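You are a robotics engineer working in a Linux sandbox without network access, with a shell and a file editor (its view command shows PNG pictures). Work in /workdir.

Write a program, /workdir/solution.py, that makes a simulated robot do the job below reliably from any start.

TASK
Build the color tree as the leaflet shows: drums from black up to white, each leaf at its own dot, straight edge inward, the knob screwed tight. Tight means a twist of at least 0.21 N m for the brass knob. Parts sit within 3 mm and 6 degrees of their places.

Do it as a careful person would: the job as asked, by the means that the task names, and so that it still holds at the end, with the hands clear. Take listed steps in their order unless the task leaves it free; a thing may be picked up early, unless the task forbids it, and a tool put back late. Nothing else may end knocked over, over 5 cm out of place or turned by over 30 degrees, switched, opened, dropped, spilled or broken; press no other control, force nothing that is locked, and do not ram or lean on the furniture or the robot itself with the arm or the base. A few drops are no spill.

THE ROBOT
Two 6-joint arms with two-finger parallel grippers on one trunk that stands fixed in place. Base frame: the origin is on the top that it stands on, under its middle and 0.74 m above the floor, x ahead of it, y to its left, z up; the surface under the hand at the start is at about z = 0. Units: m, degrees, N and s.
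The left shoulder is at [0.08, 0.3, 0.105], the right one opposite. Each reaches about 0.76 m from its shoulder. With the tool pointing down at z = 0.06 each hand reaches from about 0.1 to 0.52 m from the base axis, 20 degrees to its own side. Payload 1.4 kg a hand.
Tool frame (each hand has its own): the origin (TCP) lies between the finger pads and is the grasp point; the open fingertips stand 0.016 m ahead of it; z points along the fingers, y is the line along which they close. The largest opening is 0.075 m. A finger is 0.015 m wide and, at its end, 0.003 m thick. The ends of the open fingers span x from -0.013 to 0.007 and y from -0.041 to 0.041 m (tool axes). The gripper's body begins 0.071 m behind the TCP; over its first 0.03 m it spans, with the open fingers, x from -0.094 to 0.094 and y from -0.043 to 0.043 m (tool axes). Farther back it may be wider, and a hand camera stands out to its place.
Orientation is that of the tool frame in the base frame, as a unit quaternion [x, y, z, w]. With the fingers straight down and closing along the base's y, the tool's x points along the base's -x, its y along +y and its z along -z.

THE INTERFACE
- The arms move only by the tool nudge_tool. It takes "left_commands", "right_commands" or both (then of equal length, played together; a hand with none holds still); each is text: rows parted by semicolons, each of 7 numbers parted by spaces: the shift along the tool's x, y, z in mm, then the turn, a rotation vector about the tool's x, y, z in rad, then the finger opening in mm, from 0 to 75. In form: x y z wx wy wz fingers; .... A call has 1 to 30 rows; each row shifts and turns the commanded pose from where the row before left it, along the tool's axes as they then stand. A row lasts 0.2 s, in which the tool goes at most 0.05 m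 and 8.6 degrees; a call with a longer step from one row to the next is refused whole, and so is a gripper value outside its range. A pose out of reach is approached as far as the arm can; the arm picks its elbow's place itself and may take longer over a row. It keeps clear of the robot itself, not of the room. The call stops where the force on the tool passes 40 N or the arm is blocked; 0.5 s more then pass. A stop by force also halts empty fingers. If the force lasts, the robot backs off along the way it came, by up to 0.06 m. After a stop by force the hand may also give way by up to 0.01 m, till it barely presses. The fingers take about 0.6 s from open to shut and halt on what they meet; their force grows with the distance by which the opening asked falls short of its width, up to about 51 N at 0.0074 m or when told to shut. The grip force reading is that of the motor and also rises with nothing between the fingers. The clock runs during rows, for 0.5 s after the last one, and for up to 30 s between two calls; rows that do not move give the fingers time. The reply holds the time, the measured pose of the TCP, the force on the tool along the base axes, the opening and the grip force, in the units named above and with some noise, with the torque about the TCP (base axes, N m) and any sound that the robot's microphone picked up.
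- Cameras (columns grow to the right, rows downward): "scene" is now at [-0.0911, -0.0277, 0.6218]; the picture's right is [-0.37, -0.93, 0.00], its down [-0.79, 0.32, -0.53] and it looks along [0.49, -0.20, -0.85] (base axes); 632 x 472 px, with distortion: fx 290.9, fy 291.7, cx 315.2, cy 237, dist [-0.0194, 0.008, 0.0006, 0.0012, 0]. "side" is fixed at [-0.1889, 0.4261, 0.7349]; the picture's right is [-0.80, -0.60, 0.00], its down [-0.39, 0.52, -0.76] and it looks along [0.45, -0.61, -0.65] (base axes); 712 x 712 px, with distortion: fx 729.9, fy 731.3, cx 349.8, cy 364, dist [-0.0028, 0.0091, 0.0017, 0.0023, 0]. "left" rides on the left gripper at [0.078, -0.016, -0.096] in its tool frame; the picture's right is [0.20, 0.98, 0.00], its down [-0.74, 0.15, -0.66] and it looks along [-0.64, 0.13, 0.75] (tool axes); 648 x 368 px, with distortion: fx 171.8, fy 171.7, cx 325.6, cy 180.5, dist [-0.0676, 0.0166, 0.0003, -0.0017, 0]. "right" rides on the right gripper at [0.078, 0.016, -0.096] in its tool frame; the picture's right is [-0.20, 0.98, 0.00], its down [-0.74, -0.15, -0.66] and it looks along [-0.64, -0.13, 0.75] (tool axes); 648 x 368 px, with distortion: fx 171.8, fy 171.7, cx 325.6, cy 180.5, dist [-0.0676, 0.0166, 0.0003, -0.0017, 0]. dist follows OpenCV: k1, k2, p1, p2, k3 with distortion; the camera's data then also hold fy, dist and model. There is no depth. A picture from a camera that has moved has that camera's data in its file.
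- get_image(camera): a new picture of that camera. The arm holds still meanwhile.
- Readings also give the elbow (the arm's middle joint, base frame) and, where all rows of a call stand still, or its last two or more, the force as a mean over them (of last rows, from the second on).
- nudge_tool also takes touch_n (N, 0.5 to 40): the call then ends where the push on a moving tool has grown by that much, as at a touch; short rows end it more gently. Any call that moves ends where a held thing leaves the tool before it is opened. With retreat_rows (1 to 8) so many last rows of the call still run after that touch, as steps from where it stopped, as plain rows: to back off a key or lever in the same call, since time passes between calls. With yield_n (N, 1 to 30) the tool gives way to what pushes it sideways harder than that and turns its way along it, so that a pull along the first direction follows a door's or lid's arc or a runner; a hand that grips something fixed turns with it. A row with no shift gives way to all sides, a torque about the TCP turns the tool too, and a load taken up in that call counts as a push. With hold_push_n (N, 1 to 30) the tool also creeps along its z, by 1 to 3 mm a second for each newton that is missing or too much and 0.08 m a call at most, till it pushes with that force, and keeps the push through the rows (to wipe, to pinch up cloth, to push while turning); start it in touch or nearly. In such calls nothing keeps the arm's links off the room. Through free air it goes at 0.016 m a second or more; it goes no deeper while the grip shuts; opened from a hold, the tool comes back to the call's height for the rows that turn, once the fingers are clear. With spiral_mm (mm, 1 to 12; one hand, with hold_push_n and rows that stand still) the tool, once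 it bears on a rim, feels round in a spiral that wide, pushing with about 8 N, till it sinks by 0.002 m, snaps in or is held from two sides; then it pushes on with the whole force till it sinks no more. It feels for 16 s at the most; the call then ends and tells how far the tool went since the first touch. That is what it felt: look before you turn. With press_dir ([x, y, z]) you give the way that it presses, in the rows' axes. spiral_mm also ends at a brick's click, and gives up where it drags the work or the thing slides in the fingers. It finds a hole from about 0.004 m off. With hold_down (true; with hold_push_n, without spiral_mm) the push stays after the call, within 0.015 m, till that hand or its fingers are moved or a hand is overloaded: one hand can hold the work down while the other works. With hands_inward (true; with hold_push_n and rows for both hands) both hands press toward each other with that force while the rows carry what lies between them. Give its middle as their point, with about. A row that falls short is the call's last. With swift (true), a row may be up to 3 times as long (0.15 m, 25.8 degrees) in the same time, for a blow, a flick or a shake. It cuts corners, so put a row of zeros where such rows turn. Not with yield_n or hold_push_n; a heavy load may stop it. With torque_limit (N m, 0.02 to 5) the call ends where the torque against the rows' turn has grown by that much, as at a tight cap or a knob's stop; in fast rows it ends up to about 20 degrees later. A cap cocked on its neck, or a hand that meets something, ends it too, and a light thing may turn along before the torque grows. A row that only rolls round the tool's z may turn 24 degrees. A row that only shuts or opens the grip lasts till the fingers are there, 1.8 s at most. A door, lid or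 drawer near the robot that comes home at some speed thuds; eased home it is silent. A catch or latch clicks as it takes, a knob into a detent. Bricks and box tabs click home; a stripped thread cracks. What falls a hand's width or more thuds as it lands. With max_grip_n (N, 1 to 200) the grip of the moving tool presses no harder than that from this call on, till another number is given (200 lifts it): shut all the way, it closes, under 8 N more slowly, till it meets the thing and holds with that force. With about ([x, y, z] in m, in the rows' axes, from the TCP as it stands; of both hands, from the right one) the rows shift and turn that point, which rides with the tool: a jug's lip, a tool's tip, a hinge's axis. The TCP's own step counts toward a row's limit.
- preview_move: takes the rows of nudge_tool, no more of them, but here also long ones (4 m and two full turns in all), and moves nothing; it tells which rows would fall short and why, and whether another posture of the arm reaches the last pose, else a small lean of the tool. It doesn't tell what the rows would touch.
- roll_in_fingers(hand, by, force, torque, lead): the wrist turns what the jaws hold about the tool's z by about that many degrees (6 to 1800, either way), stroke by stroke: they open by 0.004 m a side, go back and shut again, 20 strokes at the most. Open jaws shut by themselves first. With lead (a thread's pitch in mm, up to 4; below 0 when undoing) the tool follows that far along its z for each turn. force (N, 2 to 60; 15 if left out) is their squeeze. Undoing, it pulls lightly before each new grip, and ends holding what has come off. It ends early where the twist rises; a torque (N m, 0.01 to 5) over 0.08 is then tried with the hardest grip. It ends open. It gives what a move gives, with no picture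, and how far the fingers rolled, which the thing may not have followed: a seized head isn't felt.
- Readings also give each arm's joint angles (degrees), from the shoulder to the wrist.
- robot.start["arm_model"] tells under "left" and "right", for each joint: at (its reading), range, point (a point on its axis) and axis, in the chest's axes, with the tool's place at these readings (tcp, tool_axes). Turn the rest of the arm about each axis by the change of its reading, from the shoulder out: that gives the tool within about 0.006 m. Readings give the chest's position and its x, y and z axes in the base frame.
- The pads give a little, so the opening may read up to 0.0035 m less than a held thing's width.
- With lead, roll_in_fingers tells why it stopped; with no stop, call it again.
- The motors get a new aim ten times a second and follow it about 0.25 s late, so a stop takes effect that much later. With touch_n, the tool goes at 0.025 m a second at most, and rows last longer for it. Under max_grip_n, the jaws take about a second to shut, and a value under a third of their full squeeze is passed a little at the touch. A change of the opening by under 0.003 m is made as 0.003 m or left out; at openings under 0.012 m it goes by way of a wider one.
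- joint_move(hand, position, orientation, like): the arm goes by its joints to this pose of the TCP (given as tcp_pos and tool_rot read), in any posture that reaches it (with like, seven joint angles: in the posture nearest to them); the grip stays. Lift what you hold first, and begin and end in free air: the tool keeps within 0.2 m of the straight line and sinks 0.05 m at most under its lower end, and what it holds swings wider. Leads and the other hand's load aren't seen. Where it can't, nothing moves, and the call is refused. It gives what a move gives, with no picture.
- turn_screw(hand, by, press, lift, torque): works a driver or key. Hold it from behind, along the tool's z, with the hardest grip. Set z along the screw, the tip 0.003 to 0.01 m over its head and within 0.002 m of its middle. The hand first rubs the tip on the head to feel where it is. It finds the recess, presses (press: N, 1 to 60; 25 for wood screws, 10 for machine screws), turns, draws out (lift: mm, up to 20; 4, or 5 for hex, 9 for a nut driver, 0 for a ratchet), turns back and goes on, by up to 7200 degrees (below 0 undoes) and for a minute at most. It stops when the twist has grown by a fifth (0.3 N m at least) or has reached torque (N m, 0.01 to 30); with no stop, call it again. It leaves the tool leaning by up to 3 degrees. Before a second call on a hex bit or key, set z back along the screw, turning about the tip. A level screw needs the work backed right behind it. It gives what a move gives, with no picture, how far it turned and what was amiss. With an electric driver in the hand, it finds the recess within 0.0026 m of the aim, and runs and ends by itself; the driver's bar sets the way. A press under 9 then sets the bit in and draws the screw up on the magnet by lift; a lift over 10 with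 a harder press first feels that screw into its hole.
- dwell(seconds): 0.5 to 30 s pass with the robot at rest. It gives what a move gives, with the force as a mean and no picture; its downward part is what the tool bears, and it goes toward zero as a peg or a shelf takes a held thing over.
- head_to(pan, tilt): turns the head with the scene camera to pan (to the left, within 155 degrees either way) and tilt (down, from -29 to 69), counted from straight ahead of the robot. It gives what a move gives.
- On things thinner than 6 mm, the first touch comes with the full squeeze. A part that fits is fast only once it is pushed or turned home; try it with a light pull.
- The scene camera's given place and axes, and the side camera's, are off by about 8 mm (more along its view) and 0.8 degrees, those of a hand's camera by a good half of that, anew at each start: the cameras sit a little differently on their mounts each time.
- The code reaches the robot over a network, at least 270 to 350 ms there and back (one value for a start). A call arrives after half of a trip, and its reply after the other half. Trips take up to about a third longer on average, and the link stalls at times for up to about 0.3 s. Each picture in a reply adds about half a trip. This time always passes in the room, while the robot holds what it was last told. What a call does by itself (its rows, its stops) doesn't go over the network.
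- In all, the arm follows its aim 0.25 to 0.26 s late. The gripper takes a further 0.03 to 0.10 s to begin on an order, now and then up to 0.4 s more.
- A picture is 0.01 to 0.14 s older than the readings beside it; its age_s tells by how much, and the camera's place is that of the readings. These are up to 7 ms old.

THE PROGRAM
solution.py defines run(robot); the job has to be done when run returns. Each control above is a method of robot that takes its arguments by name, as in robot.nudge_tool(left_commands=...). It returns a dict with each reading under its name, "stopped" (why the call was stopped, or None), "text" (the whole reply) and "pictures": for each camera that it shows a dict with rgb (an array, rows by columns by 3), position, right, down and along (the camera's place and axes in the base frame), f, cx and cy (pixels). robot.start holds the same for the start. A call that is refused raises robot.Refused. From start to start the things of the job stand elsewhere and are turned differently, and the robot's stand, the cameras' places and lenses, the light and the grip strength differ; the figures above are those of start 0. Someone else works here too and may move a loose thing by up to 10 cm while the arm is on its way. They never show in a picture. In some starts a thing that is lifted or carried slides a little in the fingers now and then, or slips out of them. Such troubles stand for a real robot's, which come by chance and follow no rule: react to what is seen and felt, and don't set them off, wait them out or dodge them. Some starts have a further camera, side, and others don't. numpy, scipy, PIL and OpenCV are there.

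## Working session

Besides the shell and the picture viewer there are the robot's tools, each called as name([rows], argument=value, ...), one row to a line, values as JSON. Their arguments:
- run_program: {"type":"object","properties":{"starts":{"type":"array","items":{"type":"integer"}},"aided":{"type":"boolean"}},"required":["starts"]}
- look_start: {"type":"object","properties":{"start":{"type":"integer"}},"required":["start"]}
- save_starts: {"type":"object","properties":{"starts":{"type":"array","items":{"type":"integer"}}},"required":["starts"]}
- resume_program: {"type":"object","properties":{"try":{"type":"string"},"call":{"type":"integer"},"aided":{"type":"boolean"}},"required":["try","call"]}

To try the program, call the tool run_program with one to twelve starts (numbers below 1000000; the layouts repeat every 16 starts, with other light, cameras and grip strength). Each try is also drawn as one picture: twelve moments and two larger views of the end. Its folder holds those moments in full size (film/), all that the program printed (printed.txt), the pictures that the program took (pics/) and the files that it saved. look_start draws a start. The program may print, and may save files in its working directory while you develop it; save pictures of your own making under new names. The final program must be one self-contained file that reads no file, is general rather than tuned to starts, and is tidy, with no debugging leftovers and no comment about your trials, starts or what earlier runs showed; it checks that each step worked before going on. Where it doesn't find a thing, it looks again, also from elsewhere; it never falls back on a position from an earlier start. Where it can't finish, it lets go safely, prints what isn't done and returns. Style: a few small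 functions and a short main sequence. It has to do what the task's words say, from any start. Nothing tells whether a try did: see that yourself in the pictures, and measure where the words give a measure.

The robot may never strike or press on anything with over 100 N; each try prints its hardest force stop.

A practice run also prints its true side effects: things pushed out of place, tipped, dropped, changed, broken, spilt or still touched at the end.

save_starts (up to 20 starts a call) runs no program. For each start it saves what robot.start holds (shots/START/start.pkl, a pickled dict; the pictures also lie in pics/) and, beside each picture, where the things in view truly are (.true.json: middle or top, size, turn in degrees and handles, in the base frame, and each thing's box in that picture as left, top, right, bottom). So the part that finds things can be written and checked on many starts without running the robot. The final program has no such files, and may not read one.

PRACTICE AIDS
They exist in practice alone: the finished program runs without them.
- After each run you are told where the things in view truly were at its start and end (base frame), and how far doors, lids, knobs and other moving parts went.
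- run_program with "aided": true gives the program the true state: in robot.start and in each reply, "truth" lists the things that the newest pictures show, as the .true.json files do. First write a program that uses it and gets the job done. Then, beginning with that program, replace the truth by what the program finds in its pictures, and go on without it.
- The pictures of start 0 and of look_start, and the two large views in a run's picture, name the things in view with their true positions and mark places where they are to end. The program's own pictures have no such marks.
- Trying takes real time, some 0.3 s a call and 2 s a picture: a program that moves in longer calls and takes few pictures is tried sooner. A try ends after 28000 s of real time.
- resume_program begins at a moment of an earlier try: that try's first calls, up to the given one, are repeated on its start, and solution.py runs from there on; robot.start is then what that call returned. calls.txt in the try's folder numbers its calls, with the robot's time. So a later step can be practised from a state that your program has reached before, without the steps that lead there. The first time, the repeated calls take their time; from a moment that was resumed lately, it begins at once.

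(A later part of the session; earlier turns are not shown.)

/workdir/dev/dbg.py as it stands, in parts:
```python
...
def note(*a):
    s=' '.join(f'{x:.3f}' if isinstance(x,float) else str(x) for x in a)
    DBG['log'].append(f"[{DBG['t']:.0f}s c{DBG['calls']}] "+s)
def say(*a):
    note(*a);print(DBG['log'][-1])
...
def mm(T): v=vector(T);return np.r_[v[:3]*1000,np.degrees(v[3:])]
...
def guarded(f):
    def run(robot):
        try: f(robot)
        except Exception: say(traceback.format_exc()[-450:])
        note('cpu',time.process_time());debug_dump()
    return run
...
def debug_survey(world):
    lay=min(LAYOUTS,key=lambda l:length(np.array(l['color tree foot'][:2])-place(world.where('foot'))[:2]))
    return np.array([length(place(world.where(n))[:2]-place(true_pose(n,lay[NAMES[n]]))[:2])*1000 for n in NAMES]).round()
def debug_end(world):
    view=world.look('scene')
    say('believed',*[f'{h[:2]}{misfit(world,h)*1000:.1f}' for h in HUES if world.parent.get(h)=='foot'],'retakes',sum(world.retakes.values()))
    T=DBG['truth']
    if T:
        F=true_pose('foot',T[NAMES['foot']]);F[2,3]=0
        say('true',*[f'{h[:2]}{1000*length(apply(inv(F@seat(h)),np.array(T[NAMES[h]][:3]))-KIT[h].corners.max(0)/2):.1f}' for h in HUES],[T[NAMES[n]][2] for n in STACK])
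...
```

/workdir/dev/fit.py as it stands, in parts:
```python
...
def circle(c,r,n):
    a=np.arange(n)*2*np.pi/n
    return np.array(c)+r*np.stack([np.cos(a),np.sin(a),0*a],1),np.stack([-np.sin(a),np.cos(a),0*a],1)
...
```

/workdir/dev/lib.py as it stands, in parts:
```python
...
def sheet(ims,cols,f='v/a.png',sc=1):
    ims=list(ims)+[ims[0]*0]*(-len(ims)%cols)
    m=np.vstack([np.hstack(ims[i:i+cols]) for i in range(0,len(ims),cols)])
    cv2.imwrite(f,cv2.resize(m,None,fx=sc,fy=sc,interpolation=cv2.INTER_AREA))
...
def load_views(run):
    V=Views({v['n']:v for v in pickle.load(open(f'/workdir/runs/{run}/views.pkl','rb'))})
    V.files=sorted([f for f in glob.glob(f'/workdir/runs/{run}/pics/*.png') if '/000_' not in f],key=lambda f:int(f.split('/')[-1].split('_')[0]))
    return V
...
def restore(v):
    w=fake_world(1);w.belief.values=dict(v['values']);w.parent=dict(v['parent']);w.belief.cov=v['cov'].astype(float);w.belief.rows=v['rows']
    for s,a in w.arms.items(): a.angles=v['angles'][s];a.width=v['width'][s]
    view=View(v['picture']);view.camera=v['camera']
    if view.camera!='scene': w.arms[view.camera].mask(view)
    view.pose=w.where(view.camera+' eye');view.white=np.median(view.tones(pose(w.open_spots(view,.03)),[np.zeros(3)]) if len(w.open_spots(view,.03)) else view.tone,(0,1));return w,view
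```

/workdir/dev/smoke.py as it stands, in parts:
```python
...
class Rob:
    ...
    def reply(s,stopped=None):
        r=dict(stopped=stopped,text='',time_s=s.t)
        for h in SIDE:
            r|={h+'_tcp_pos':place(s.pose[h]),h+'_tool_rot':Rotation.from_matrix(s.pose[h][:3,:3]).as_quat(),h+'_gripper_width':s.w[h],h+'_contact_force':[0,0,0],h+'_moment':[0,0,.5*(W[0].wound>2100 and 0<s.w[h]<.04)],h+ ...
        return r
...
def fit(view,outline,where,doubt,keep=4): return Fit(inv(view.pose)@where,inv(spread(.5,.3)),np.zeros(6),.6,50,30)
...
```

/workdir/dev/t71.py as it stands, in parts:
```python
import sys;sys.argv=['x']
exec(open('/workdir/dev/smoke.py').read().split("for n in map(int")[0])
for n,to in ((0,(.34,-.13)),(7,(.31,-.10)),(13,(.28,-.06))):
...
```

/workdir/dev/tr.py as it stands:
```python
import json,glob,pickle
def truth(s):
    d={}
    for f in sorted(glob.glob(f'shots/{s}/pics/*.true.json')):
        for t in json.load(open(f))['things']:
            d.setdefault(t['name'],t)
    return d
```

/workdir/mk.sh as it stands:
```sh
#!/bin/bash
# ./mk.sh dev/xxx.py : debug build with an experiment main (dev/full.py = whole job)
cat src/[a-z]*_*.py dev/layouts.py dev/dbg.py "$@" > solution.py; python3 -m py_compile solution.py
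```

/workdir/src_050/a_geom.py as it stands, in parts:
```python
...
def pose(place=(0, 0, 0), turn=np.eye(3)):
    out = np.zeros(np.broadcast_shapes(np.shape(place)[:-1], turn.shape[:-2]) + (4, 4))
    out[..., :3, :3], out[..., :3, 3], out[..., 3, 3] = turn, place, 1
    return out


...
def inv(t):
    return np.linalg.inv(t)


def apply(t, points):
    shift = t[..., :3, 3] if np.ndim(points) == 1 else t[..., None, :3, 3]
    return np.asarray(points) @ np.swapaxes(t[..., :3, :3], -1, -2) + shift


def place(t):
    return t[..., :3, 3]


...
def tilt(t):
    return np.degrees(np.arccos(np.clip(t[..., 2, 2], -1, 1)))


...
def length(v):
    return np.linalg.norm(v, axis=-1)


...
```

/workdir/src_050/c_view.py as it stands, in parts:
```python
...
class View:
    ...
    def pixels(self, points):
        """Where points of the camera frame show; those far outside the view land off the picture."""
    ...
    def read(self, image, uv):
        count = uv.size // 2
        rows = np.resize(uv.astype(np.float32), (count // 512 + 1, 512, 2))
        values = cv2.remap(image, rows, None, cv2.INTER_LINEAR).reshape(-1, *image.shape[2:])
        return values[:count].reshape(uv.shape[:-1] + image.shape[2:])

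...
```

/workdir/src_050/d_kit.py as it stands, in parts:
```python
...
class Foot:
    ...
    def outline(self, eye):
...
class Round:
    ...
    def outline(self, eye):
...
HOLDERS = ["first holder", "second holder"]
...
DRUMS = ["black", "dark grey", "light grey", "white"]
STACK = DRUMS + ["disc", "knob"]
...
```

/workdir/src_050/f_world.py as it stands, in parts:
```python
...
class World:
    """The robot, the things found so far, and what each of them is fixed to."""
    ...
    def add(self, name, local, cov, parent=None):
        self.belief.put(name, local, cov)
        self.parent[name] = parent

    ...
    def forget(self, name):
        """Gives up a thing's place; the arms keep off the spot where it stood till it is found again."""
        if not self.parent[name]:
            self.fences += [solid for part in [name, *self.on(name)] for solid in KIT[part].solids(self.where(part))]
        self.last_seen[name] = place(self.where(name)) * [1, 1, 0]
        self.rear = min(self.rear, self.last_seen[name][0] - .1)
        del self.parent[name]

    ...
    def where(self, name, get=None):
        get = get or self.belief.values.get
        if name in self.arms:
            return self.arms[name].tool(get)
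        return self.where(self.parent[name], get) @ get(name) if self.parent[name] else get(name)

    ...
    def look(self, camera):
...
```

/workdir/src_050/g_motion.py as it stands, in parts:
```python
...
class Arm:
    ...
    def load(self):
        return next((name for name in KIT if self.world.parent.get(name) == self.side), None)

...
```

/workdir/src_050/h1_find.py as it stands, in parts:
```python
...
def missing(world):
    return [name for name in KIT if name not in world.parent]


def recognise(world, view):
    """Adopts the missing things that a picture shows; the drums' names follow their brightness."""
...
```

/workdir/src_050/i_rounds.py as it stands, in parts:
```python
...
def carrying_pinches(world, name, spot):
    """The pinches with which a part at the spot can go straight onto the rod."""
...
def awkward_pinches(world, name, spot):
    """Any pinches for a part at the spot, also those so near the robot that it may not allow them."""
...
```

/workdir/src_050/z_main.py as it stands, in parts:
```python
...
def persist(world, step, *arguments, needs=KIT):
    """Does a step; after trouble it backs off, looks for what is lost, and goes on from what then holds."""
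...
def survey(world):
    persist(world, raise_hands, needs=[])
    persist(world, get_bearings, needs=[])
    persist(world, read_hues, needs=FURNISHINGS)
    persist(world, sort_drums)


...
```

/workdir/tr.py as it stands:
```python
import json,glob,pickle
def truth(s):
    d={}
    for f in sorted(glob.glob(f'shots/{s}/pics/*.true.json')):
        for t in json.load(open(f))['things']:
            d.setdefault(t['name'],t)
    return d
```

View /workdir/runs/050_start187/film.png

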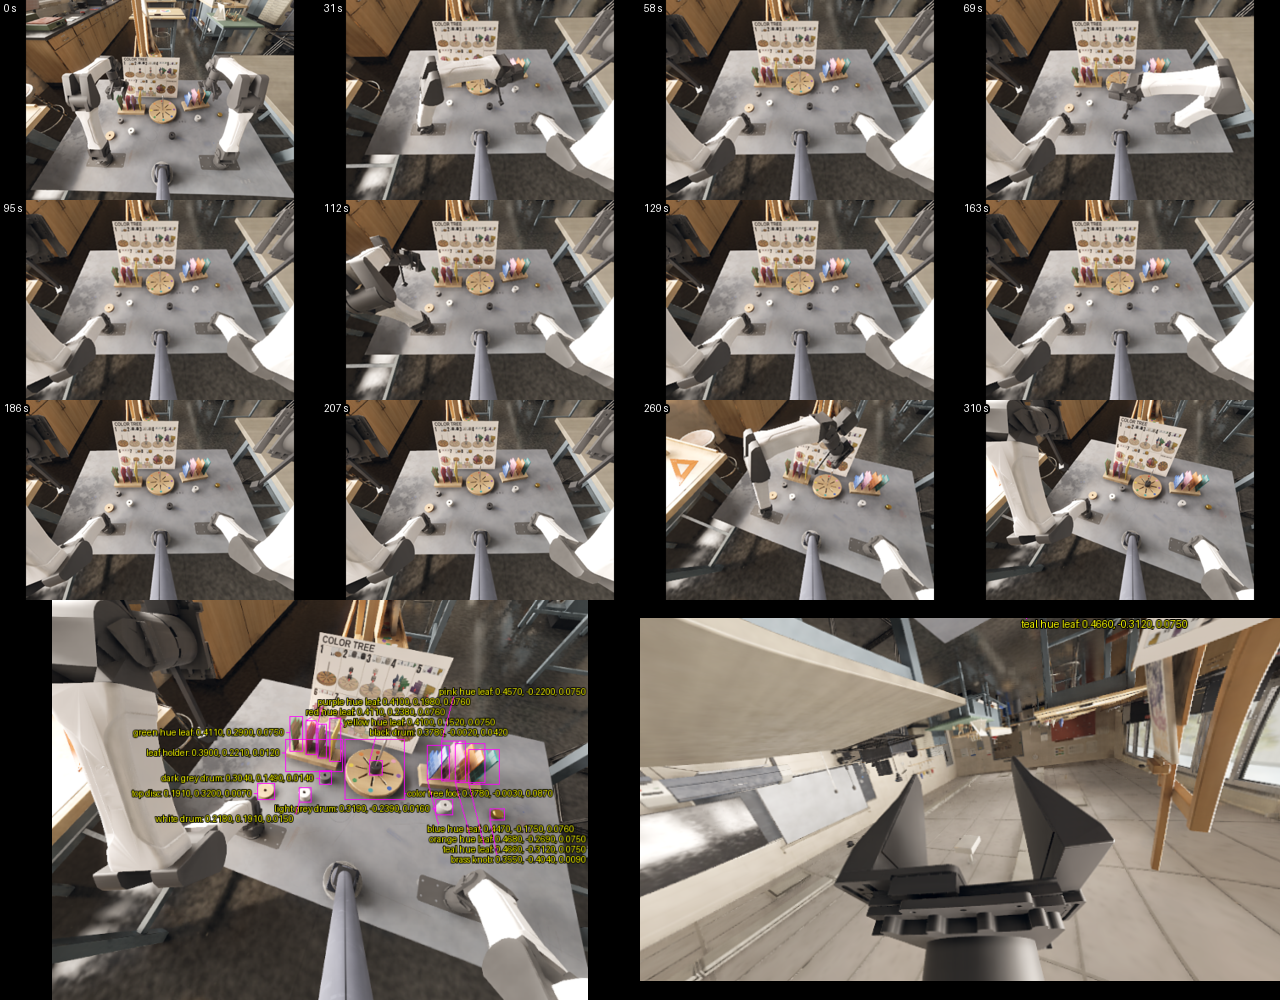

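```bash
cd /workdir && ls runs/050_start187/pics/*.png | xargs -n1 basename | tr '\n' ' '; ls dev/*.py | tr '\n' ' '; head -c 600 runs/050_start187/pics/127_left.json; sed -n 1,166p src/g_motion.py
```

```text
000_left.png 000_right.png 000_scene.png 000_side.png 007_scene.png 010_left.png 013_left.png 017_left.png 020_left.png 023_left.png 027_scene.png 030_right.png 033_right.png 037_right.png 040_right.png 043_right.png 047_scene.png 049_scene.png 051_right.png 056_left.png 057_left.png 058_scene.png 062_scene.png 064_right.png 068_left.png 069_left.png 070_scene.png 073_scene.png 075_right.png 079_left.png 080_left.png 084_scene.png 086_right.png 090_left.png 091_left.png 095_scene.png 097_right.png 101_left.png 102_left.png 103_scene.png 106_scene.png 110_scene.png 114_scene.png 117_left.png 121_left.png 123_left.png 125_left.png 127_left.png 131_left.png 133_left.png 140_left.png 143_left.png 146_left.png 148_left.png 150_left.png 153_left.png 154_scene.png dev/base.py dev/bias.py dev/cam.py dev/chk.py dev/dbg.py dev/drop.py dev/drop2.py dev/drop3.py dev/e1.py dev/e2.py dev/e27.py dev/e3.py dev/e4.py dev/e5.py dev/ed.py dev/fit.py dev/flip.py dev/full.py dev/k.py dev/kin.py dev/layouts.py dev/lib.py dev/lint.py dev/m.py dev/mix.py dev/mk_truth.py dev/peek.py dev/probe.py dev/refuse.py dev/smoke.py dev/sv.py dev/t1.py dev/t10.py dev/t11.py dev/t12.py dev/t13.py dev/t14.py dev/t15.py dev/t16.py dev/t17.py dev/t18.py dev/t19.py dev/t2.py dev/t20.py dev/t21.py dev/t22.py dev/t23.py dev/t24.py dev/t25.py dev/t26.py dev/t27.py dev/t28.py dev/t29.py dev/t3.py dev/t30.py dev/t31.py dev/t32.py dev/t33.py dev/t34.py dev/t35.py dev/t36.py dev/t37.py dev/t38.py dev/t39.py dev/t4.py dev/t40.py dev/t41.py dev/t42.py dev/t43.py dev/t44.py dev/t45.py dev/t46.py dev/t47.py dev/t48.py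 dev/t49.py dev/t5.py dev/t50.py dev/t51.py dev/t52.py dev/t53.py dev/t54.py dev/t55.py dev/t56.py dev/t57.py dev/t58.py dev/t59.py dev/t6.py dev/t60.py dev/t61.py dev/t62.py dev/t63.py dev/t64.py dev/t65.py dev/t66.py dev/t67.py dev/t68.py dev/t69.py dev/t7.py dev/t70.py dev/t71.py dev/t72.py dev/t73.py dev/t74.py dev/t75.py dev/t76.py dev/t77.py dev/t78.py dev/t79.py dev/t8.py dev/t80.py dev/t81.py dev/t82.py dev/t83.py dev/t84.py dev/t85.py dev/t86.py dev/t87.py dev/t88.py dev/t89.py dev/t9.py dev/t90.py dev/t91.py dev/tip.py dev/tr.py dev/x0.py dev/x1.py dev/x2.py dev/x20.py dev/x3.py dev/x4.py dev/x5.py dev/x6.py dev/x9.py {"position": [0.127, 0.0477, 0.0502], "right": [0.8304, 0.527, -0.1809], "down": [0.2385, -0.0428, 0.9702], "along": [0.5035, -0.8488, -0.1612], "f": 171.8, "cx": 325.6, "cy": 180.5, "fy": 171.7, "dist": [-0.0676, 0.0166, 0.0003, -0.0017, 0], "model": "radial", "age_s": 0.034}# ---------------------------------------------------------------- moving an arm

DRIFT = spread(.7, .17)
FRICTION = np.array([.35, .7, -.7, .7, .45, .35])
SETTLE = np.array([2.2, -2, 1.7, -1.4, 1.15, -.9, .65, -.4, 0])[:, None] * FRICTION
STIFFNESS = np.radians([80, 80, 80, 10, 10, 10])
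REST = np.array([-20, -40, 85, 70, 90, 0.])


def read_pose(reply, side):
    return pose(reply[side + "_tcp_pos"], Rotation.from_quat(reply[side + "_tool_rot"]).as_matrix())


def blend(a, b, shares):
    """Poses on the straight way from a to b."""
    turned = Rotation.from_rotvec(np.outer(shares, vector(inv(a) @ b)[3:])).as_matrix()
    return pose(place(a) + np.outer(shares, place(b) - place(a)), a[:3, :3] @ turned)


def paces(a, b, step):
    """Shares of the way between two poses, so that no row goes or turns too far."""
    v = vector(inv(a) @ b)
    count = int(max(length(v[:3]) / step, length(v[3:]) / min(.11, step * 6))) + 1
    return np.arange(1, count + 1) / count


class Arm:
    """Angles are those of the motors; poses are true ones, as far as the belief knows the arm's errors."""

    def __init__(self, world, side):
        self.world, self.side, start = world, side, world.robot.start
        self.aim = self.read = read_pose(start, side)
        self.angles = joints(side, self.read)
        self.mount = inv(self.read) @ View(start["pictures"][side]).given
        self.opening = self.width = start[side + "_gripper_width"]
        self.force, self.moment = np.zeros(3), np.zeros(3)

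    def unlearn(self):
        """The errors are each joint's offset and its sag per N m of weight, a local drift, and the camera's seat."""
        self.world.belief.put(self.side + " errors", np.r_[np.zeros(7), .1, .05, .4, .5, 0],
                              np.diag(np.r_[[2] * 6, 0, .1, .1, .2, .3, 0]) ** 2)
        self.world.belief.put(self.side, np.eye(4), DRIFT)
        self.world.add(self.side + " eye", self.mount, spread([4, 4, 6], .45), self.side)

    @property
    def load(self):
        return next((name for name in KIT if self.world.parent.get(name) == self.side), None)

    @property
    def other(self):
        return self.world.arms[OTHER[self.side]]

    def bent(self, angles, get=None):
        errors = (get or self.world.belief.values.get)(self.side + " errors")
        return angles + errors[..., :6] + errors[..., 6:] * weight_torques(self.side, angles)

    def tool(self, get=None):
        get = get or self.world.belief.values.get
        return links(self.side, self.bent(self.angles, get))[-1] @ get(self.side)

    def solve(self, poses):
        angles = joints(self.side, poses @ inv(self.world.belief.values[self.side]))
        return 2 * angles - self.bent(angles)

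    def body(self, angles=None, opening=None, load=NO_BALLS):
        angles = self.angles if angles is None else angles
        return body(self.side, self.bent(angles), 1000 * (self.width if opening is None else opening), load)

    def mask(self, view):
        back = inv(self.world.belief.values[self.side + " eye"])
        view.cover(apply(back, PALM), 2)
        for sign in (1, -1):
            for part in ([FINGER_TIP, FINGER_BACK[:3], FINGER_PAD[:3]], [FINGER_BACK[2:], FINGER_PAD[2:], FINGER_ROOT]):
                view.cover(apply(back, finger(np.vstack(part), self.width, sign)), 2)

    def arrive(self, read):
        """Takes in a new reading; what was learnt about the last place fades with the way gone."""
        moved = vector(inv(self.read) @ read)
        keep = np.exp(-length(moved[:3]) / .1 - length(moved[3:]) / .5)
        belief = self.world.belief
        belief.values[self.side] = motion(keep * vector(belief.values[self.side]))
        belief.loosen(self.side, (1 - keep ** 2) * DRIFT, keep)
        self.read, self.angles = read, joints(self.side, read)

    def hear(self, reply):
        """Takes in a reply; where the robot has shied from itself, the next plans keep farther off."""
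        for side, arm in self.world.arms.items():
            arm.arrive(read_pose(reply, side))
            arm.width = reply[side + "_gripper_width"]
            arm.force, arm.moment = (np.array(reply[side + kind]) for kind in ("_contact_force", "_moment"))
        debug_reply(self, reply)  #DBG
        barred = "out of reach" in reply["text"]
        if reply["stopped"] or barred:
            self.aim = self.read
        for arm in self.world.arms.values():
            if arm.load and (arm.width < .0015 or arm is self and "left the tool" in reply["text"]):
                lost = arm.load
                self.world.lose(lost)
                raise Trouble("the %s slipped out of the fingers" % title(lost))
        if barred:
            self.world.wariness += np.clip(self.gap_to_robot(*self.body()), .005, .02)
            raise Trouble("the %s arm cannot get there" % self.side)

    def commands(self, poses):
        steps = vector(inv(np.concatenate([[self.aim], poses[:-1]])) @ poses) * [1000, 1000, 1000, 1, 1, 1]
        rows = [" ".join(f"{v:.6f}" for v in (*step, min(1000 * self.opening, 75))) for step in steps]
        return {self.side + "_commands": ";".join(rows)}

    def play(self, path, **options):
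        """Runs through motor angles, one set a row; tells whether it got to the end."""
        poses = links(self.side, np.clip(path, *LIMITS.T))[-1]
        for part in np.split(poses, range(30, len(poses), 30)):
            reply = self.world.robot.nudge_tool(**self.commands(part), **options)
            self.aim = part[-1]
            self.hear(reply)
            if reply["stopped"]:
                return False
        return True

    def line(self, goal, step=.015):
        target = links(self.side, self.solve(goal))[-1]
        return joints(self.side, blend(self.aim, target, paces(self.aim, target, step)))

    def finish(self, path, settle, trust=.008):
        """A fading wiggle at the end frees the joints from their friction, so the aim's own error shows."""
        done = self.play(np.vstack([path, path[-1] + SETTLE]) if settle else path)
        if settle and trust and (length(self.force) > 9 or length(self.moment) > 1):
            self.aim = self.read
            raise Trouble("the %s arm touches something" % self.side)
        if done and settle and length(place(self.aim) - place(self.read)) < trust:
            self.aim = blend(self.aim, self.read, [.7])[0]
        return done

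    def go(self, goal, settle=True, step=.015):
        """Goes straight to a pose and tells how far from it the tool came to rest."""
        self.finish(self.line(goal, step), settle)
        return length(place(self.tool()) - place(goal))

    def retreat(self, goal):
        """Goes straight toward a pose, as far as the joints' limits allow."""
        path = self.line(goal)
        path = path[np.logical_and.accumulate(slack(path) > min(slack(self.angles), 0) - 1)]
        if len(path):
            self.play(path)

    def reach(self, goal):
        """Makes sure that the tool has got to a pose that it has just gone to."""
        if length(place(self.tool()) - place(goal)) > .0025 and self.go(goal) > .005:
            raise Trouble("the %s hand is held up" % self.side)

    def straining(self, poses, force, spot=np.zeros(3)):
        """The motor angles at which the soft joints put a force on a spot of the tool that is at the poses."""
        angles = self.solve(poses)
        return angles + torques(self.side, links(self.side, angles), apply(poses, spot), force) / STIFFNESS

    def pressing(self, goal, force, spot):
        target = links(self.side, self.straining(goal, force, spot))[-1]
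        return joints(self.side, blend(self.aim, target, paces(self.aim, target, .004)))

    def press(self, goal, force, spot=np.zeros(3)):
        self.finish(self.pressing(goal, force, spot), True, trust=0)

    def grip(self, opening, force=200):
        self.opening = opening
        self.play([joints(self.side, self.aim)] * 4, max_grip_n=force)
```

```bash
cd /workdir && python3 - <<'E'
import cv2,numpy as np
d='runs/050_start187/pics/'
a=[cv2.imread(d+n+'.png') for n in ('056_left','079_left','127_left')]
s=cv2.imread(d+'128_scene.png')[130:130+123,240:240+216];a.append(cv2.resize(s,(648,368),interpolation=cv2.INTER_CUBIC))
cv2.imwrite('v/a.png',np.vstack([np.hstack(a[:2]),np.hstack(a[2:])]))
E
```

```text
[ WARN:0@0.031] global loadsave.cpp:275 findDecoder imread_('runs/050_start187/pics/128_scene.png'): can't open/read file: check file path/integrity
Traceback (most recent call last):
  File "<stdin>", line 4, in <module>
TypeError: 'NoneType' object is not subscriptable
```

View /workdir/v/a.png

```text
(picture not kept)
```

```bash
cd /workdir && cat > dev/two.py <<'E'
def run(robot):
    world=World(robot);survey(world);note("surveyed", debug_survey(world))
    try:
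        for drum in DRUMS[:2]: persist(world,stack,drum)
    except Defeat as d: say('defeat',d)
    world.look('scene')
    for n in [*HOLDERS,*DRUMS]: say(n,mm(world.where(n)))
    debug_end(world)
run=guarded(run)
E
./mk.sh dev/two.py
```

```text
(no output)
```

run_program(starts=[187], aided=true)

```text
start 187: the program ran to its end; ended at 341 s after 144 calls; force stops 0; side effects: none; picture: runs/051_start187/film.png
truly, at the start (base frame, m): color tree foot middle [0.378, -0.003, 0.087], turned 93.0 degrees; black drum middle [0.194, -0.059, 0.016], turned 69.0 degrees; dark grey drum middle [0.292, 0.279, 0.014], turned 94.0 degrees; light grey drum middle [0.319, -0.239, 0.016], turned 0.0 degrees; white drum middle [0.218, 0.191, 0.015], turned 28.0 degrees; green hue leaf middle [0.411, 0.29, 0.075], turned 0.0 degrees; red hue leaf middle [0.411, 0.238, 0.076], turned 0.0 degrees; purple hue leaf middle [0.41, 0.198, 0.076], turned 0.0 degrees; yellow hue leaf middle [0.41, 0.152, 0.075], turned 0.0 degrees; blue hue leaf middle [0.447, -0.175, 0.076], turned 12.0 degrees; pink hue leaf middle [0.457, -0.22, 0.075], turned 12.0 degrees; orange hue leaf middle [0.468, -0.269, 0.075], turned 12.0 degrees; teal hue leaf middle [0.466, -0.312, 0.075], turned 13.0 degrees; top disc middle [0.191, 0.32, 0.007], turned -102.0 degrees; brass knob middle [0.355, -0.404, 0.009], turned -149.0 degrees; leaf holder middle [0.441, -0.247, 0.012], turned -78.0 degrees
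truly, at the end (base frame, m): color tree foot middle [0.378, -0.003, 0.087], turned 93.0 degrees; black drum middle [0.378, -0.002, 0.042], turned 93.0 degrees; dark grey drum middle [0.378, -0.002, 0.071], turned 36.0 degrees; light grey drum middle [0.319, -0.239, 0.016], turned 0.0 degrees; white drum middle [0.218, 0.191, 0.015], turned 28.0 degrees; green hue leaf middle [0.411, 0.29, 0.075], turned 0.0 degrees; red hue leaf middle [0.411, 0.238, 0.076], turned 0.0 degrees; purple hue leaf middle [0.41, 0.198, 0.076], turned 0.0 degrees; yellow hue leaf middle [0.41, 0.152, 0.075], turned 0.0 degrees; blue hue leaf middle [0.447, -0.175, 0.076], turned 12.0 degrees; pink hue leaf middle [0.457, -0.22, 0.075], turned 12.0 degrees; orange hue leaf middle [0.468, -0.269, 0.075], turned 12.0 degrees; teal hue leaf middle [0.466, -0.312, 0.075], turned 13.0 degrees; top disc middle [0.191, 0.32, 0.007], turned -102.0 degrees; brass knob middle [0.355, -0.404, 0.009], turned -149.0 degrees; leaflet middle [0.616, 0.09, 0.133], turned -91.0 degrees
Trouble: the second holder is not where it was
Trouble: the second holder is not where it was
Trouble: the second holder is not where it was
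Trouble: the second holder is not where it was
[319s c119] missed rod dark grey [  0.    1.5 170.5]
[339s c130] first holder [ 442.4 -250.7   -0.    -0.     0.    12.9]
[339s c130] second holder [389.8 224.9  -0.1   0.    0.   -0.5]
[339s c130] black [379.6  -0.9  24.8  -0.1   0.2  93.8]
[339s c130] dark grey [379.6  -0.9  56.4   0.1   0.1  93.8]
[339s c130] light grey [ 321.2 -237.3   -0.    -0.    -0.   149.2]
[339s c130] white [ 220.1  193.     0.    -0.     0.  -148.3]
[339s c131] believed retakes 0
[339s c131] true ye95.9 gr262.0 te338.0 bl167.1 pu268.4 pi175.4 re239.8 or318.4 [0.042, 0.071, 0.016, 0.015, 0.007, 0.009]
```

```bash
cd /workdir && cp solution_050.py solution.py; grep -E "holder|TROUBLE|dark grey" runs/051_start187/log.txt | cut -c1-190 | head -70; sed -n 197,271p src/g_motion.py
```

```text
[9s c5]   find first holder 0.20 next 0.05 [ 439.3 -253.3    0. ] 12.000
[9s c5]   fit #2 1 s first holder 0.40/52  inn [-0.3  0.5  0.1 -0.  -0.   0.5] 
[9s c5]   find second holder 0.05 next -0.17 [424.  276.3   0. ] -60.000
[9s c5]   fit #3 1 s second holder 0.12/34 BAD inn [-1.1 -0.3  0.   0.  -0.  -0.4] 
[9s c5]   find dark grey 0.30 next 0.12 [189. -62.   0.] 168.000
[9s c5]   fit #6 1 s dark grey 0.53/66  inn [-0.7 -0.3 -0.2  0.   0.   0. ]  vs truth [-102.2 -340.8   -0.2]  tilt 0
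[110s c35]   fit #31 15 r first holder 0.33/58  inn [-1.3  3.6 -1.  -0.   0.1  0.6] 
[118s c38]   fit #32 16 l second holder 0.09/38 BAD inn [ 1.  -0.2  0.1 -0.   0.  -0. ] 
[118s c38] TROUBLE the second holder is not where it was
[118s c39]   find second holder -0.09 next -0.28 [412.  110.3   0. ] -3.000
[118s c40]   find second holder 0.04 next -0.18 [432.  276.3   0. ] -60.000
[118s c40]   fit #33 18 s second holder 0.15/34  inn [-1.8  0.5 -0.  -0.  -0.  -0.3] 
[132s c44]   fit #34 20 r first holder 0.45/56  inn [ 0.9  1.2 -0.4 -0.   0.1  0.2] 
[141s c47]   fit #35 21 l second holder 0.05/53 BAD inn [-1.  -0.1 -0.2  0.  -0.  -0.2] 
[141s c47] TROUBLE the second holder is not where it was
[141s c48]   find second holder -0.03 next -0.09 [388. 200.   0.] 0.000
[141s c49]   find second holder 0.03 next -0.18 [432.  276.3   0. ] -60.000
[141s c49]   fit #36 23 s second holder 0.15/34 BAD inn [-1.3  0.7 -0.  -0.  -0.  -0.3] 
[156s c53]   fit #37 25 r first holder 0.38/56  inn [-0.4 -0.9 -1.  -0.1  0.1  0.3] 
[164s c56]   fit #38 26 l second holder 0.10/45 BAD inn [-0.3  0.  -0.1  0.   0.  -0.2] 
[164s c56] TROUBLE the second holder is not where it was
[164s c57]   find second holder 0.05 next -0.12 [395.3 225.3   0. ] -12.000
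[164s c57]   fit #39 27 l second holder 0.08/47 BAD inn [ 0.8 -0.4 -0.  -0.   0.   0.7] 
[175s c61]   fit #40 29 r first holder 0.44/54  inn [ 0.3 -0.3 -0.8 -0.   0.1  0.2] 
[184s c64]   fit #41 30 l second holder 0.11/46 BAD inn [-3.5  0.4 -0.8 -0.1 -0.   1.1] 
[184s c64] TROUBLE the second holder is not where it was
[184s c65]   find second holder 0.20 next 0.00 [392.  225.7   0. ] 3.000
[184s c65]   fit #42 31 l second holder 0.38/45  inn [-2.  -1.  -0.6  0.2  0.  -3.4] 
[197s c69]   fit #43 33 r first holder 0.44/57  inn [-0.9 -0.9 -0.9 -0.1  0.2 -0.2] 
[205s c72]   fit #44 34 l second holder 0.43/56  inn [ 0.7  0.4 -0.8  0.1  0.3 -0.3] 
[283s c104] carry dark grey 1.867 left 35 14.158
[290s c106] twin dark grey 0.483 0.329
[290s c106]   fit #55 48 l dark grey 0.48/64  inn [-6.6 -2.3 -0.4 -0.  -0.1 -0. ]  vs truth [ 1.9  3.2 -0.4]  tilt 0
[290s c106] expect dark grey 0.479
[294s c108] twin dark grey 0.556 0.369
[294s c108]   fit #56 49 l dark grey 0.54/64  inn [-1.   1.3 -1.3  0.  -0.  -0. ]  vs truth [ 2.4  2.  -1.3]  tilt 0
[294s c108] expect dark grey 0.542
[298s c110]   fit #57 50 l dark grey 0.56/64  inn [-0.6 -0.1 -0.9 -0.1 -0.1 -0. ]  vs truth [ 2.6  2.5 -1. ]  tilt 0
[298s c110] expect dark grey 0.565
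[300s c111] hold dark grey 0.037
[300s c112]   fit #58 51 l dark grey 0.53/42  inn [ 0.1  0.1 -0.6 -0.   0.3 -0. ]  vs truth [ 2.8  2.8 -0.5]  tilt 0
[308s c115]   fit #61 52 l dark grey 0.38/42  inn [ 0.1  0.1 -0.2  0.  -0.4 -0. ]  vs truth [ 5.1  1.7 -2. ]  tilt 2
[312s c117]   fit #64 53 l dark grey 0.45/42  inn [ 0.1  0.1  0.1 -0.  -0.1 -0. ]  vs truth [ 4.8  1.1 -1.9]  tilt 1
[319s c119] onto dark grey [   0.     1.5  170.5   -0.9   -0.7 -137.5]
[319s c119] missed rod dark grey [  0.    1.5 170.5]
[322s c121]   fit #67 54 l dark grey 0.35/42  inn [ 0.1  0.1  0.1 -0.  -0.7 -0. ]  vs truth [ 4.6  1.6 -2.1]  tilt 1
[325s c123]   fit #70 55 l dark grey 0.40/42  inn [ 0.2  0.1 -0.   0.  -0.2 -0. ]  vs truth [ 4.5  1.5 -1.9]  tilt 1
[332s c125] onto dark grey [   0.8   -1.4  164.4   -0.2    0.1 -137.1]
[335s c126] low dark grey [374.   2. 107.]
[339s c129]   fit #71 56 l dark grey 0.47/54  inn [ 0.6  1.4 -1.2 -0.2 -0.   0. ]  vs truth [ 0.7  1.4 -1.2]  tilt 0
[339s c130] first holder [ 442.4 -250.7   -0.    -0.     0.    12.9]
[339s c130] second holder [389.8 224.9  -0.1   0.    0.   -0.5]
[339s c130] dark grey [379.6  -0.9  56.4   0.1   0.1  93.8]
    def gap_to_robot(self, centres, radii, other=None):
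        """The least gap of the arm's balls to the stands, its own upper arm and the other arm."""
        stout = radii + .012 * (radii > .025)
        gaps = [(distance(centres, STANDS) - stout)[..., 8:].min(-1), ball_gap(centres, stout, *self.other.body(other)),
                ball_gap(centres[..., 13:, :], stout[13:], centres[..., 2:5, :], radii[2:5])]
        return np.min(gaps, 0) - self.world.wariness

    def clearance(self, angles, opening=None, load=None, without=(), other=None, over_table=999):
        """The least gap of the arm and its load to the things, the table and the robot."""
        if load is None:
            load = carried(self.load, self.world.belief.values[self.load]) if self.load else NO_BALLS
        centres, radii = self.body(angles, opening, load)
        gaps = distance(centres, self.world.solids([*without, self.load]) + self.world.fences)
        gaps = np.minimum(gaps, np.where(np.arange(len(radii)) < over_table, centres[..., 2], 1))
        return np.minimum((gaps - radii)[..., 2:].min(-1), self.gap_to_robot(centres, radii, other))

    def ease(self, poses, opening, without=(), load=None):
        """How comfortable poses are while the other arm rests: 1 is easy, and below 0 they won't do."""
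        angles = self.solve(poses)
        score = np.minimum(slack(angles) - 2, 10) / 10
        fine = score > 0
        gaps = self.clearance(angles[fine], opening, load, without, other=REST, over_table=22)
        score[fine] = np.minimum(score[fine], (gaps - .004) / .02)
        return score

    def facing(self, spot):
        return bearing(spot - arm_base(self.side))

    def sweep(self, corners, step=.035):
        """Motor angles along straight stretches in joint space, with a halt at each corner."""
        path = []
        for a, b in zip(corners, corners[1:]):
            poses = links(self.side, np.linspace(a, b, 9))[-1]
            count = int(8 * np.max(np.linalg.norm(vector(inv(poses[:-1]) @ poses[1:]).reshape(8, 2, 3), axis=2)
                                   / [step, .125])) + 1
            path += [*np.linspace(a, b, count + 1)[1:], b]

    def route(self, goal):
        """The shortest clear way among a number that fold the arm more or less at both ends, or None."""
        ends = np.array([joints(self.side, self.aim), goal])
        folded = np.c_[ends[:, :1], np.tile(REST[1:], (2, 1))]
        share, scatter = self.world.chance.uniform(size=(2, 400, 2, 1))
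        vias = ends + share * (folded - ends) + scatter * self.world.chance.normal(0, 12, (400, 2, 6))
        ways = [ends] + [np.vstack([ends[0], via, goal]) for via in vias[slack(vias).min(1) > 2]]
        ways.sort(key=lambda way: length(np.diff(way, axis=0) * [1, 1, 1, .5, .5, .3]).sum())
        opening = max(self.opening, self.width)
        spots, gaps = place(links(self.side, ends)[-1]), self.clearance(ends, opening)
        for margin, way in itertools.product((.025, .01), ways):
            path = self.sweep(way, .02)
            away = length(place(links(self.side, path)[-1])[:, None] - spots)
            needed = np.minimum((gaps - .003 + 8 * margin * away).min(1), margin)
            if slack(path).min() > min(slack(ends).min(), 5) - 1 and (self.clearance(path, opening) > needed).all():
                return way

    def travel(self, goal, settle=True):
        """Goes through free air to a pose or to motor angles."""
        goal = self.solve(goal) if goal.ndim == 2 else goal
        corners = self.route(goal)
        if corners is None or slack(goal) < -2:
            raise Trouble("no clear way for the %s arm" % self.side)
        if not self.finish(self.sweep(corners), settle, trust=.03):
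            self.world.troubles += 3
            raise Trouble("the %s arm was stopped" % self.side)

    def may_approach(self, goal, way=.06):
        """Asks the robot whether it would let the hand come to a pose along its fingers."""
        self.other.rest()
        corners = self.route(self.solve(backed(goal, way)))
        if corners is None:
            return False
        path = [np.linspace(a, b, 9)[1:] for a, b in zip(corners, corners[1:])] + [self.solve(goal) + SETTLE[:2]]
        poses = links(self.side, np.clip(np.vstack(path), *LIMITS.T))[-1]
        return "fall short" not in self.world.robot.preview_move(**self.commands(poses))["text"]
```

```bash
cd /workdir && cat > /tmp/t17.py <<'E'
exec(open('/workdir/dev/lib.py').read())
note=say=debug_fit=debug_look=lambda *a,**k:None
def debug_chances(w,view,name,poses,scores):
    if len(scores):
        o=np.argsort(-scores);shown=[]
        for i in o:
            if all(length(place(poses[i])-p)>.02 for p in shown): shown.append(place(poses[i]));print('  ',view.camera,name,round(scores[i],2),place(poses[i])*1000,round(tilt(poses[i])))
            if len(shown)>2: break
V=load_views('051_start187');w,_=restore(V[52]);_,tidy=restore(V[32]);w.tidy_view=tidy;name='dark grey'
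w.handled.add(name);w.shade[name]=0
class R:
    def get_image(s,camera):
        f='runs/050_start187/pics/'+{'left':'153_left','scene':'154_scene'}[camera]
        return {'pictures':{camera:dict(json.load(open(f+'.json')),rgb=cv2.imread(f+'.png')[...,::-1].copy())}}
w.robot=R();w.arms['left'].width=0;w.look('left');w.forget(name);print('last',w.last_seen[name]*1000)
ims=[]
for c in ('left','scene'):
    v=w.look(c)
    if missing(w): recognise(w,v)
    im=v.rgb[...,::-1].clip(0,255).astype(np.uint8).copy()
    if not missing(w):
        for u in v.pixels(apply(inv(v.pose)@w.where(name),w.outline(v,name,w.where(name))[::3,:3])): cv2.circle(im,tuple(u.round().astype(int)),0,(0,0,255),-1)
    ims.append(im if c=='left' else cv2.resize(im[130:253,240:456],(648,368),interpolation=cv2.INTER_CUBIC))
print(mm(w.where(name)));sheet(ims,2)
for spot in (place(w.where(name)),np.array([.306,.151,0])):
    w.belief.values[name]=pose(spot)
    print(spot,len(carrying_pinches(w,name,spot)),len(awkward_pinches(w,name,spot)))
E
python3 /tmp/t17.py 2>&1 | tail -20
```

```text
last [340.65 171.15   0.  ]
   left dark grey -0.18 [ 525. -593.    0.] 0
   left dark grey -0.18 [ 534. -614.    0.] 0
   left dark grey -0.24 [340.48 169.78   0.  ] 0
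   scene dark grey 0.06 [303. 151.   0.] 0
   scene dark grey -0.07 [307.91 137.58  19.  ] 90
   scene dark grey -0.12 [353.75 168.33  19.  ] 90
[ 304.89  151.25    0.     -0.     -0.   -162.4 ]
[0.3  0.15 0.  ] 97 204
[0.31 0.15 0.  ] 87 191
```

View /workdir/v/a.png

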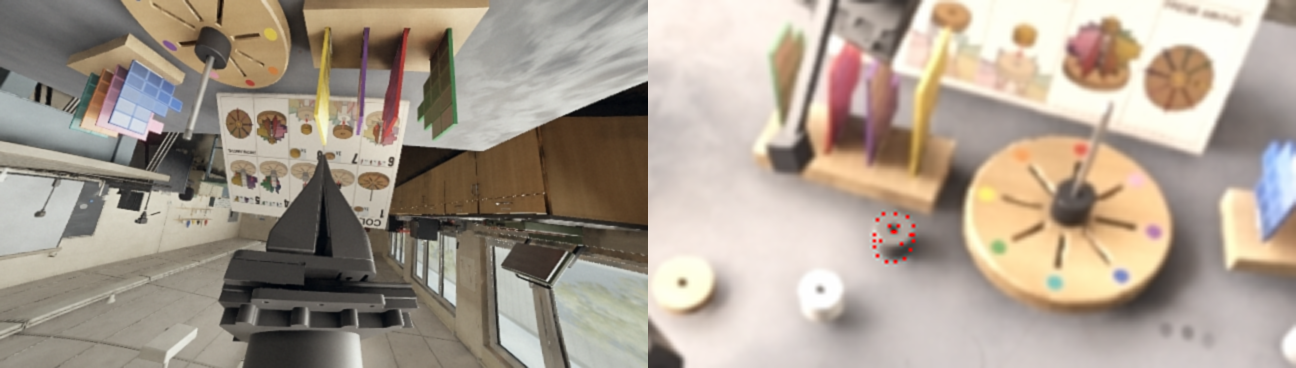

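```bash
cd /workdir && cat dev/smoke.py | head -50; cat /tmp/sm.sh; ls shots | tr '\n' ' '; grep -n "def debug_chances" -A10 dev/dbg.py; grep -n "def debug_fit" -A6 dev/dbg.py
```

```text
"""kinematic fake robot: runs the whole program with perfect perception, to catch plain bugs.  smoke.py LAYOUT..."""
from lib import *
class Rob:
    class Refused(Exception): pass
    def __init__(s,n):
        s.start=pickle.load(open(f'/workdir/shots/{n}/start.pkl','rb'));s.t=0;s.strokes=0
        s.pose={h:read_pose(s.start,h) for h in SIDE};s.w={h:.075 for h in SIDE}
        s.mount={h:inv(s.pose[h])@View(s.start['pictures'][h]).given for h in SIDE}
    def reply(s,stopped=None):
        r=dict(stopped=stopped,text='',time_s=s.t)
        for h in SIDE:
            r|={h+'_tcp_pos':place(s.pose[h]),h+'_tool_rot':Rotation.from_matrix(s.pose[h][:3,:3]).as_quat(),h+'_gripper_width':s.w[h],h+'_contact_force':[0,0,0],h+'_moment':[0,0,.5*(W[0].wound>2100 and 0<s.w[h]<.04)],h+'_grip_force':0}
        return r
    def nudge_tool(s,left_commands=None,right_commands=None,torque_limit=None,**k):
        h='left' if left_commands else 'right';rows=np.array([[float(x) for x in r.split()] for r in (left_commands or right_commands).split(';')])
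        assert len(rows)<=30 and length(rows[:,:3]).max()<=50 and length(rows[:,3:6]).max()<=np.radians(8.6) and rows[:,6].min()>=0 and rows[:,6].max()<=75,(length(rows[:,:3]).max(),length(rows[:,3:6]).max())
        stopped=None
        if torque_limit:
            s.strokes+=1
            if s.strokes>5: rows=rows[:2];stopped='torque grew'
        for r in rows: s.pose[h]=s.pose[h]@motion(np.r_[r[:3]/1000,r[3:6]]);s.t+=.2
        s.t+=1
        if rows[-1,6]>0: s.w[h]=rows[-1,6]/1000;s.shut=getattr(s,'shut',{})|{h:False}
        elif not s.shut.get(h):
            s.shut[h]=True;w=W[0];tip=place(w.arms[h].tool())
            c={n:length(apply(w.where(n),Z*KIT[n].height/2)-tip) for n in STACK if w.known(n)}|{'rod':length(apply(w.where('foot'),Z*(ROD_TOP-.005))-tip)-(.0 if s.w[h]<.031 and s.w[h]>.029 else -1)}
            n=min(c,key=c.get);s.w[h]=.003 if min(abs(s.w[h]-Leaf.opening),abs(s.w[h]-.02))<1e-4 else .008 if n=='rod' else 2*KIT[n].radius-.0015
        return s.reply(stopped)
    def preview_move(s,**k): return dict(text='every row is in reach')
    def head_to(s,**k): return s.reply()
    def get_image(s,camera):
        p=dict(s.start['pictures'][camera])
        if camera in SIDE:
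            T=s.pose[camera]@s.mount[camera];p|=dict(position=T[:3,3],right=T[:3,0],down=T[:3,1],along=T[:3,2])
        s.t+=.5
        return dict(pictures={camera:p})
W=[None];_init=World.__init__
def init(self,robot): W[0]=self;_init(self,robot)
World.__init__=init
def fit(view,outline,where,doubt,keep=4): return Fit(inv(view.pose)@where,inv(spread(.5,.3)),np.zeros(6),.6,50,30)
View.fit=fit
World.dots_differ=lambda *a:False
def debug_fit(*a): pass
def debug_end(*a): pass
def debug_look(world,view,reply): view.truth={};DBG['calls']+=1
for n in map(int,sys.argv[1:]):
    ref=Rob(n%16);w0=World(ref);seed(w0,LAYOUTS[n%16],0);w0.add('leaflet',flat(*LEAFLETS[n%16]),spread(3,1))
    if n>=16:
        rng=np.random.default_rng(n)
        for name in ['foot']*(n%3>0)+list(rng.choice(STACK,2,replace=False)):
for n in "$@"; do timeout 500 python3 dev/smoke.py $n 2>&1 | grep -v "tight\|aside" | tail -4 | cut -c1-200; done
0 1 10 11 12 13 14 15 2 3 32 33 34 35 36 37 38 39 4 40 41 42 43 44 45 46 47 48 49 5 50 51 6 7 8 9 77:def debug_chances(world,view,name,poses,scores):
78-    if not len(scores): DBG['chance']=(-9,-9,np.zeros(3));return note('  find',name,'nothing')
79-    poses=np.array(poses);b=scores.argmax();far=length(place(poses)-place(poses[b]))>(.035 if isinstance(KIT[name],Round) else .1)
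80-    DBG['chance']=(scores[b],scores[far].max(initial=-9),place(poses[b]));DBG.setdefault('chances',[]).append((name,*DBG['chance']))
81-    note('  find',name,f'{scores[b]:.2f} next {scores[far].max(initial=-9):.2f}',place(poses[b])*1000,yaw(poses[b]).round())
82-def debug_leaf(view,hue):
83-    t,f=view.truth.get(NAMES[hue]),view.truth.get(NAMES['foot'])
84-    if not t or not f: return ''
85-    F=true_pose('foot',f);F[2,3]=0
86-    return f"true {mm(inv(F@seat(hue))@true_pose(hue,t))[[0,1,2,5]]} tilt {t[4]}"
87-def debug_sides(view):
36:def debug_fit(world,view,name,fit,expected):
37-    n=getattr(view,'n',0);txt=f'{n} {view.camera[0]} {name} {fit.match:.2f}/{fit.count}'
38-    if not fit.count: return note('  fit',txt)
39-    t=getattr(view,'truth',{}).get(NAMES.get(name));extra=''
40-    if t and fit.count:
41-        T=true_pose(name,t);e=mm(inv(T)@view.pose@fit.seen);extra=f' vs truth {(place(view.pose@fit.seen)-place(T))*1000} {e[3:] if name in HUES or name=="foot" else ""} tilt {t[4]}'
42-    note('  fit',f'#{len(DBG["ims"])}',txt,'' if fit.good else 'BAD','inn',mm(inv(expected)@fit.seen),extra)
```

save_starts(starts=[187])

```text
shots/187: start.pkl, pics/000_scene.true.json, pics/000_right.true.json, pics/000_left.true.json, pics/000_side.true.json
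```

```bash
cd /workdir && cat > /tmp/t18.py <<'E'
exec(open('/workdir/dev/lib.py').read())
src=open('/workdir/dev/smoke.py').read();exec(src[src.index('class Rob'):src.index('def fit(view')])
debug_look=debug_reply=lambda *a,**k:None
FILES=sorted(f for f in glob.glob('runs/050_start187/pics/*.png') if '/000_' not in f)
def note(*a):
    if len(FILES)<3 or any('second' in str(x) for x in a): print(len(FILES),*a)
say=note
def debug_fit(w,view,name,fit,e): note('  fit',name,round(fit.match,2),fit.count)
class Replay(Rob):
    n=0
    def get_image(s,camera):
        f=FILES.pop(0);assert camera in f,(camera,f)
        return dict(pictures={camera:dict(json.load(open(f[:-3]+'json')),rgb=cv2.imread(f)[...,::-1].copy())})
    def nudge_tool(s,**k):
        if len(FILES)==2:
            s.n+=1
            if s.n==2:
                j=json.load(open(FILES[0][:-3]+'json'));s.pose['left']=View(dict(j,rgb=np.zeros((9,9,3)))).given@inv(s.mount['left']);s.w['left']=0
                return s.reply('left the tool')
        return Rob.nudge_tool(s,**k)
    def preview_move(s,**k):
        if not FILES: print('PREVIEW');sys.exit()
        return Rob.preview_move(s)
world=World(Replay(187));survey(world)
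try:
    for d in DRUMS[:2]: persist(world,stack,d)
except Defeat as e: print(e)
for n in [*HOLDERS,*STACK]: print(n,mm(world.where(n)))
E
time python3 /tmp/t18.py 2>&1 | tail -50 | cut -c1-170
```

```text
52   find second holder 0.04 next -0.15 [420.   276.29   0.  ] -60.0
52   fit second holder 0.15 34
37   fit second holder 0.07 38
37 TROUBLE the second holder is not where it was
Trouble: the second holder is not where it was
36   find second holder -0.04 next -0.21 [407.96 106.33   0.  ] -3.0
35   find second holder 0.03 next -0.16 [432.   276.29   0.  ] -60.0
35   fit second holder 0.15 34
32   fit second holder 0.06 54
32 TROUBLE the second holder is not where it was
Trouble: the second holder is not where it was
31   find second holder -0.04 next -0.08 [388. 200.   0.] 0.0
30   find second holder 0.03 next -0.18 [432.   276.29   0.  ] -60.0
30   fit second holder 0.16 34
27   fit second holder 0.09 47
27 TROUBLE the second holder is not where it was
Trouble: the second holder is not where it was
26   find second holder 0.09 next -0.15 [391.3  225.35   0.  ] -12.0
26   fit second holder 0.11 48
23   fit second holder 0.11 46
23 TROUBLE the second holder is not where it was
Trouble: the second holder is not where it was
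22   find second holder 0.18 next 0.01 [392. 228.   0.] 0.0
22   fit second holder 0.33 47
19   fit second holder 0.32 55
2   fit dark grey 0.55 42
2 TROUBLE the dark grey drum slipped out of the fingers
Trouble: the dark grey drum slipped out of the fingers
1   find dark grey -0.16 next -0.24 [ 525. -608.    0.] 111.0
0   find dark grey 0.04 next -0.08 [303. 148.   0.] -163.0
0   fit dark grey 0.35 66
PREVIEW
real	0m34.514s
user	0m49.784s
sys	0m1.410s
```

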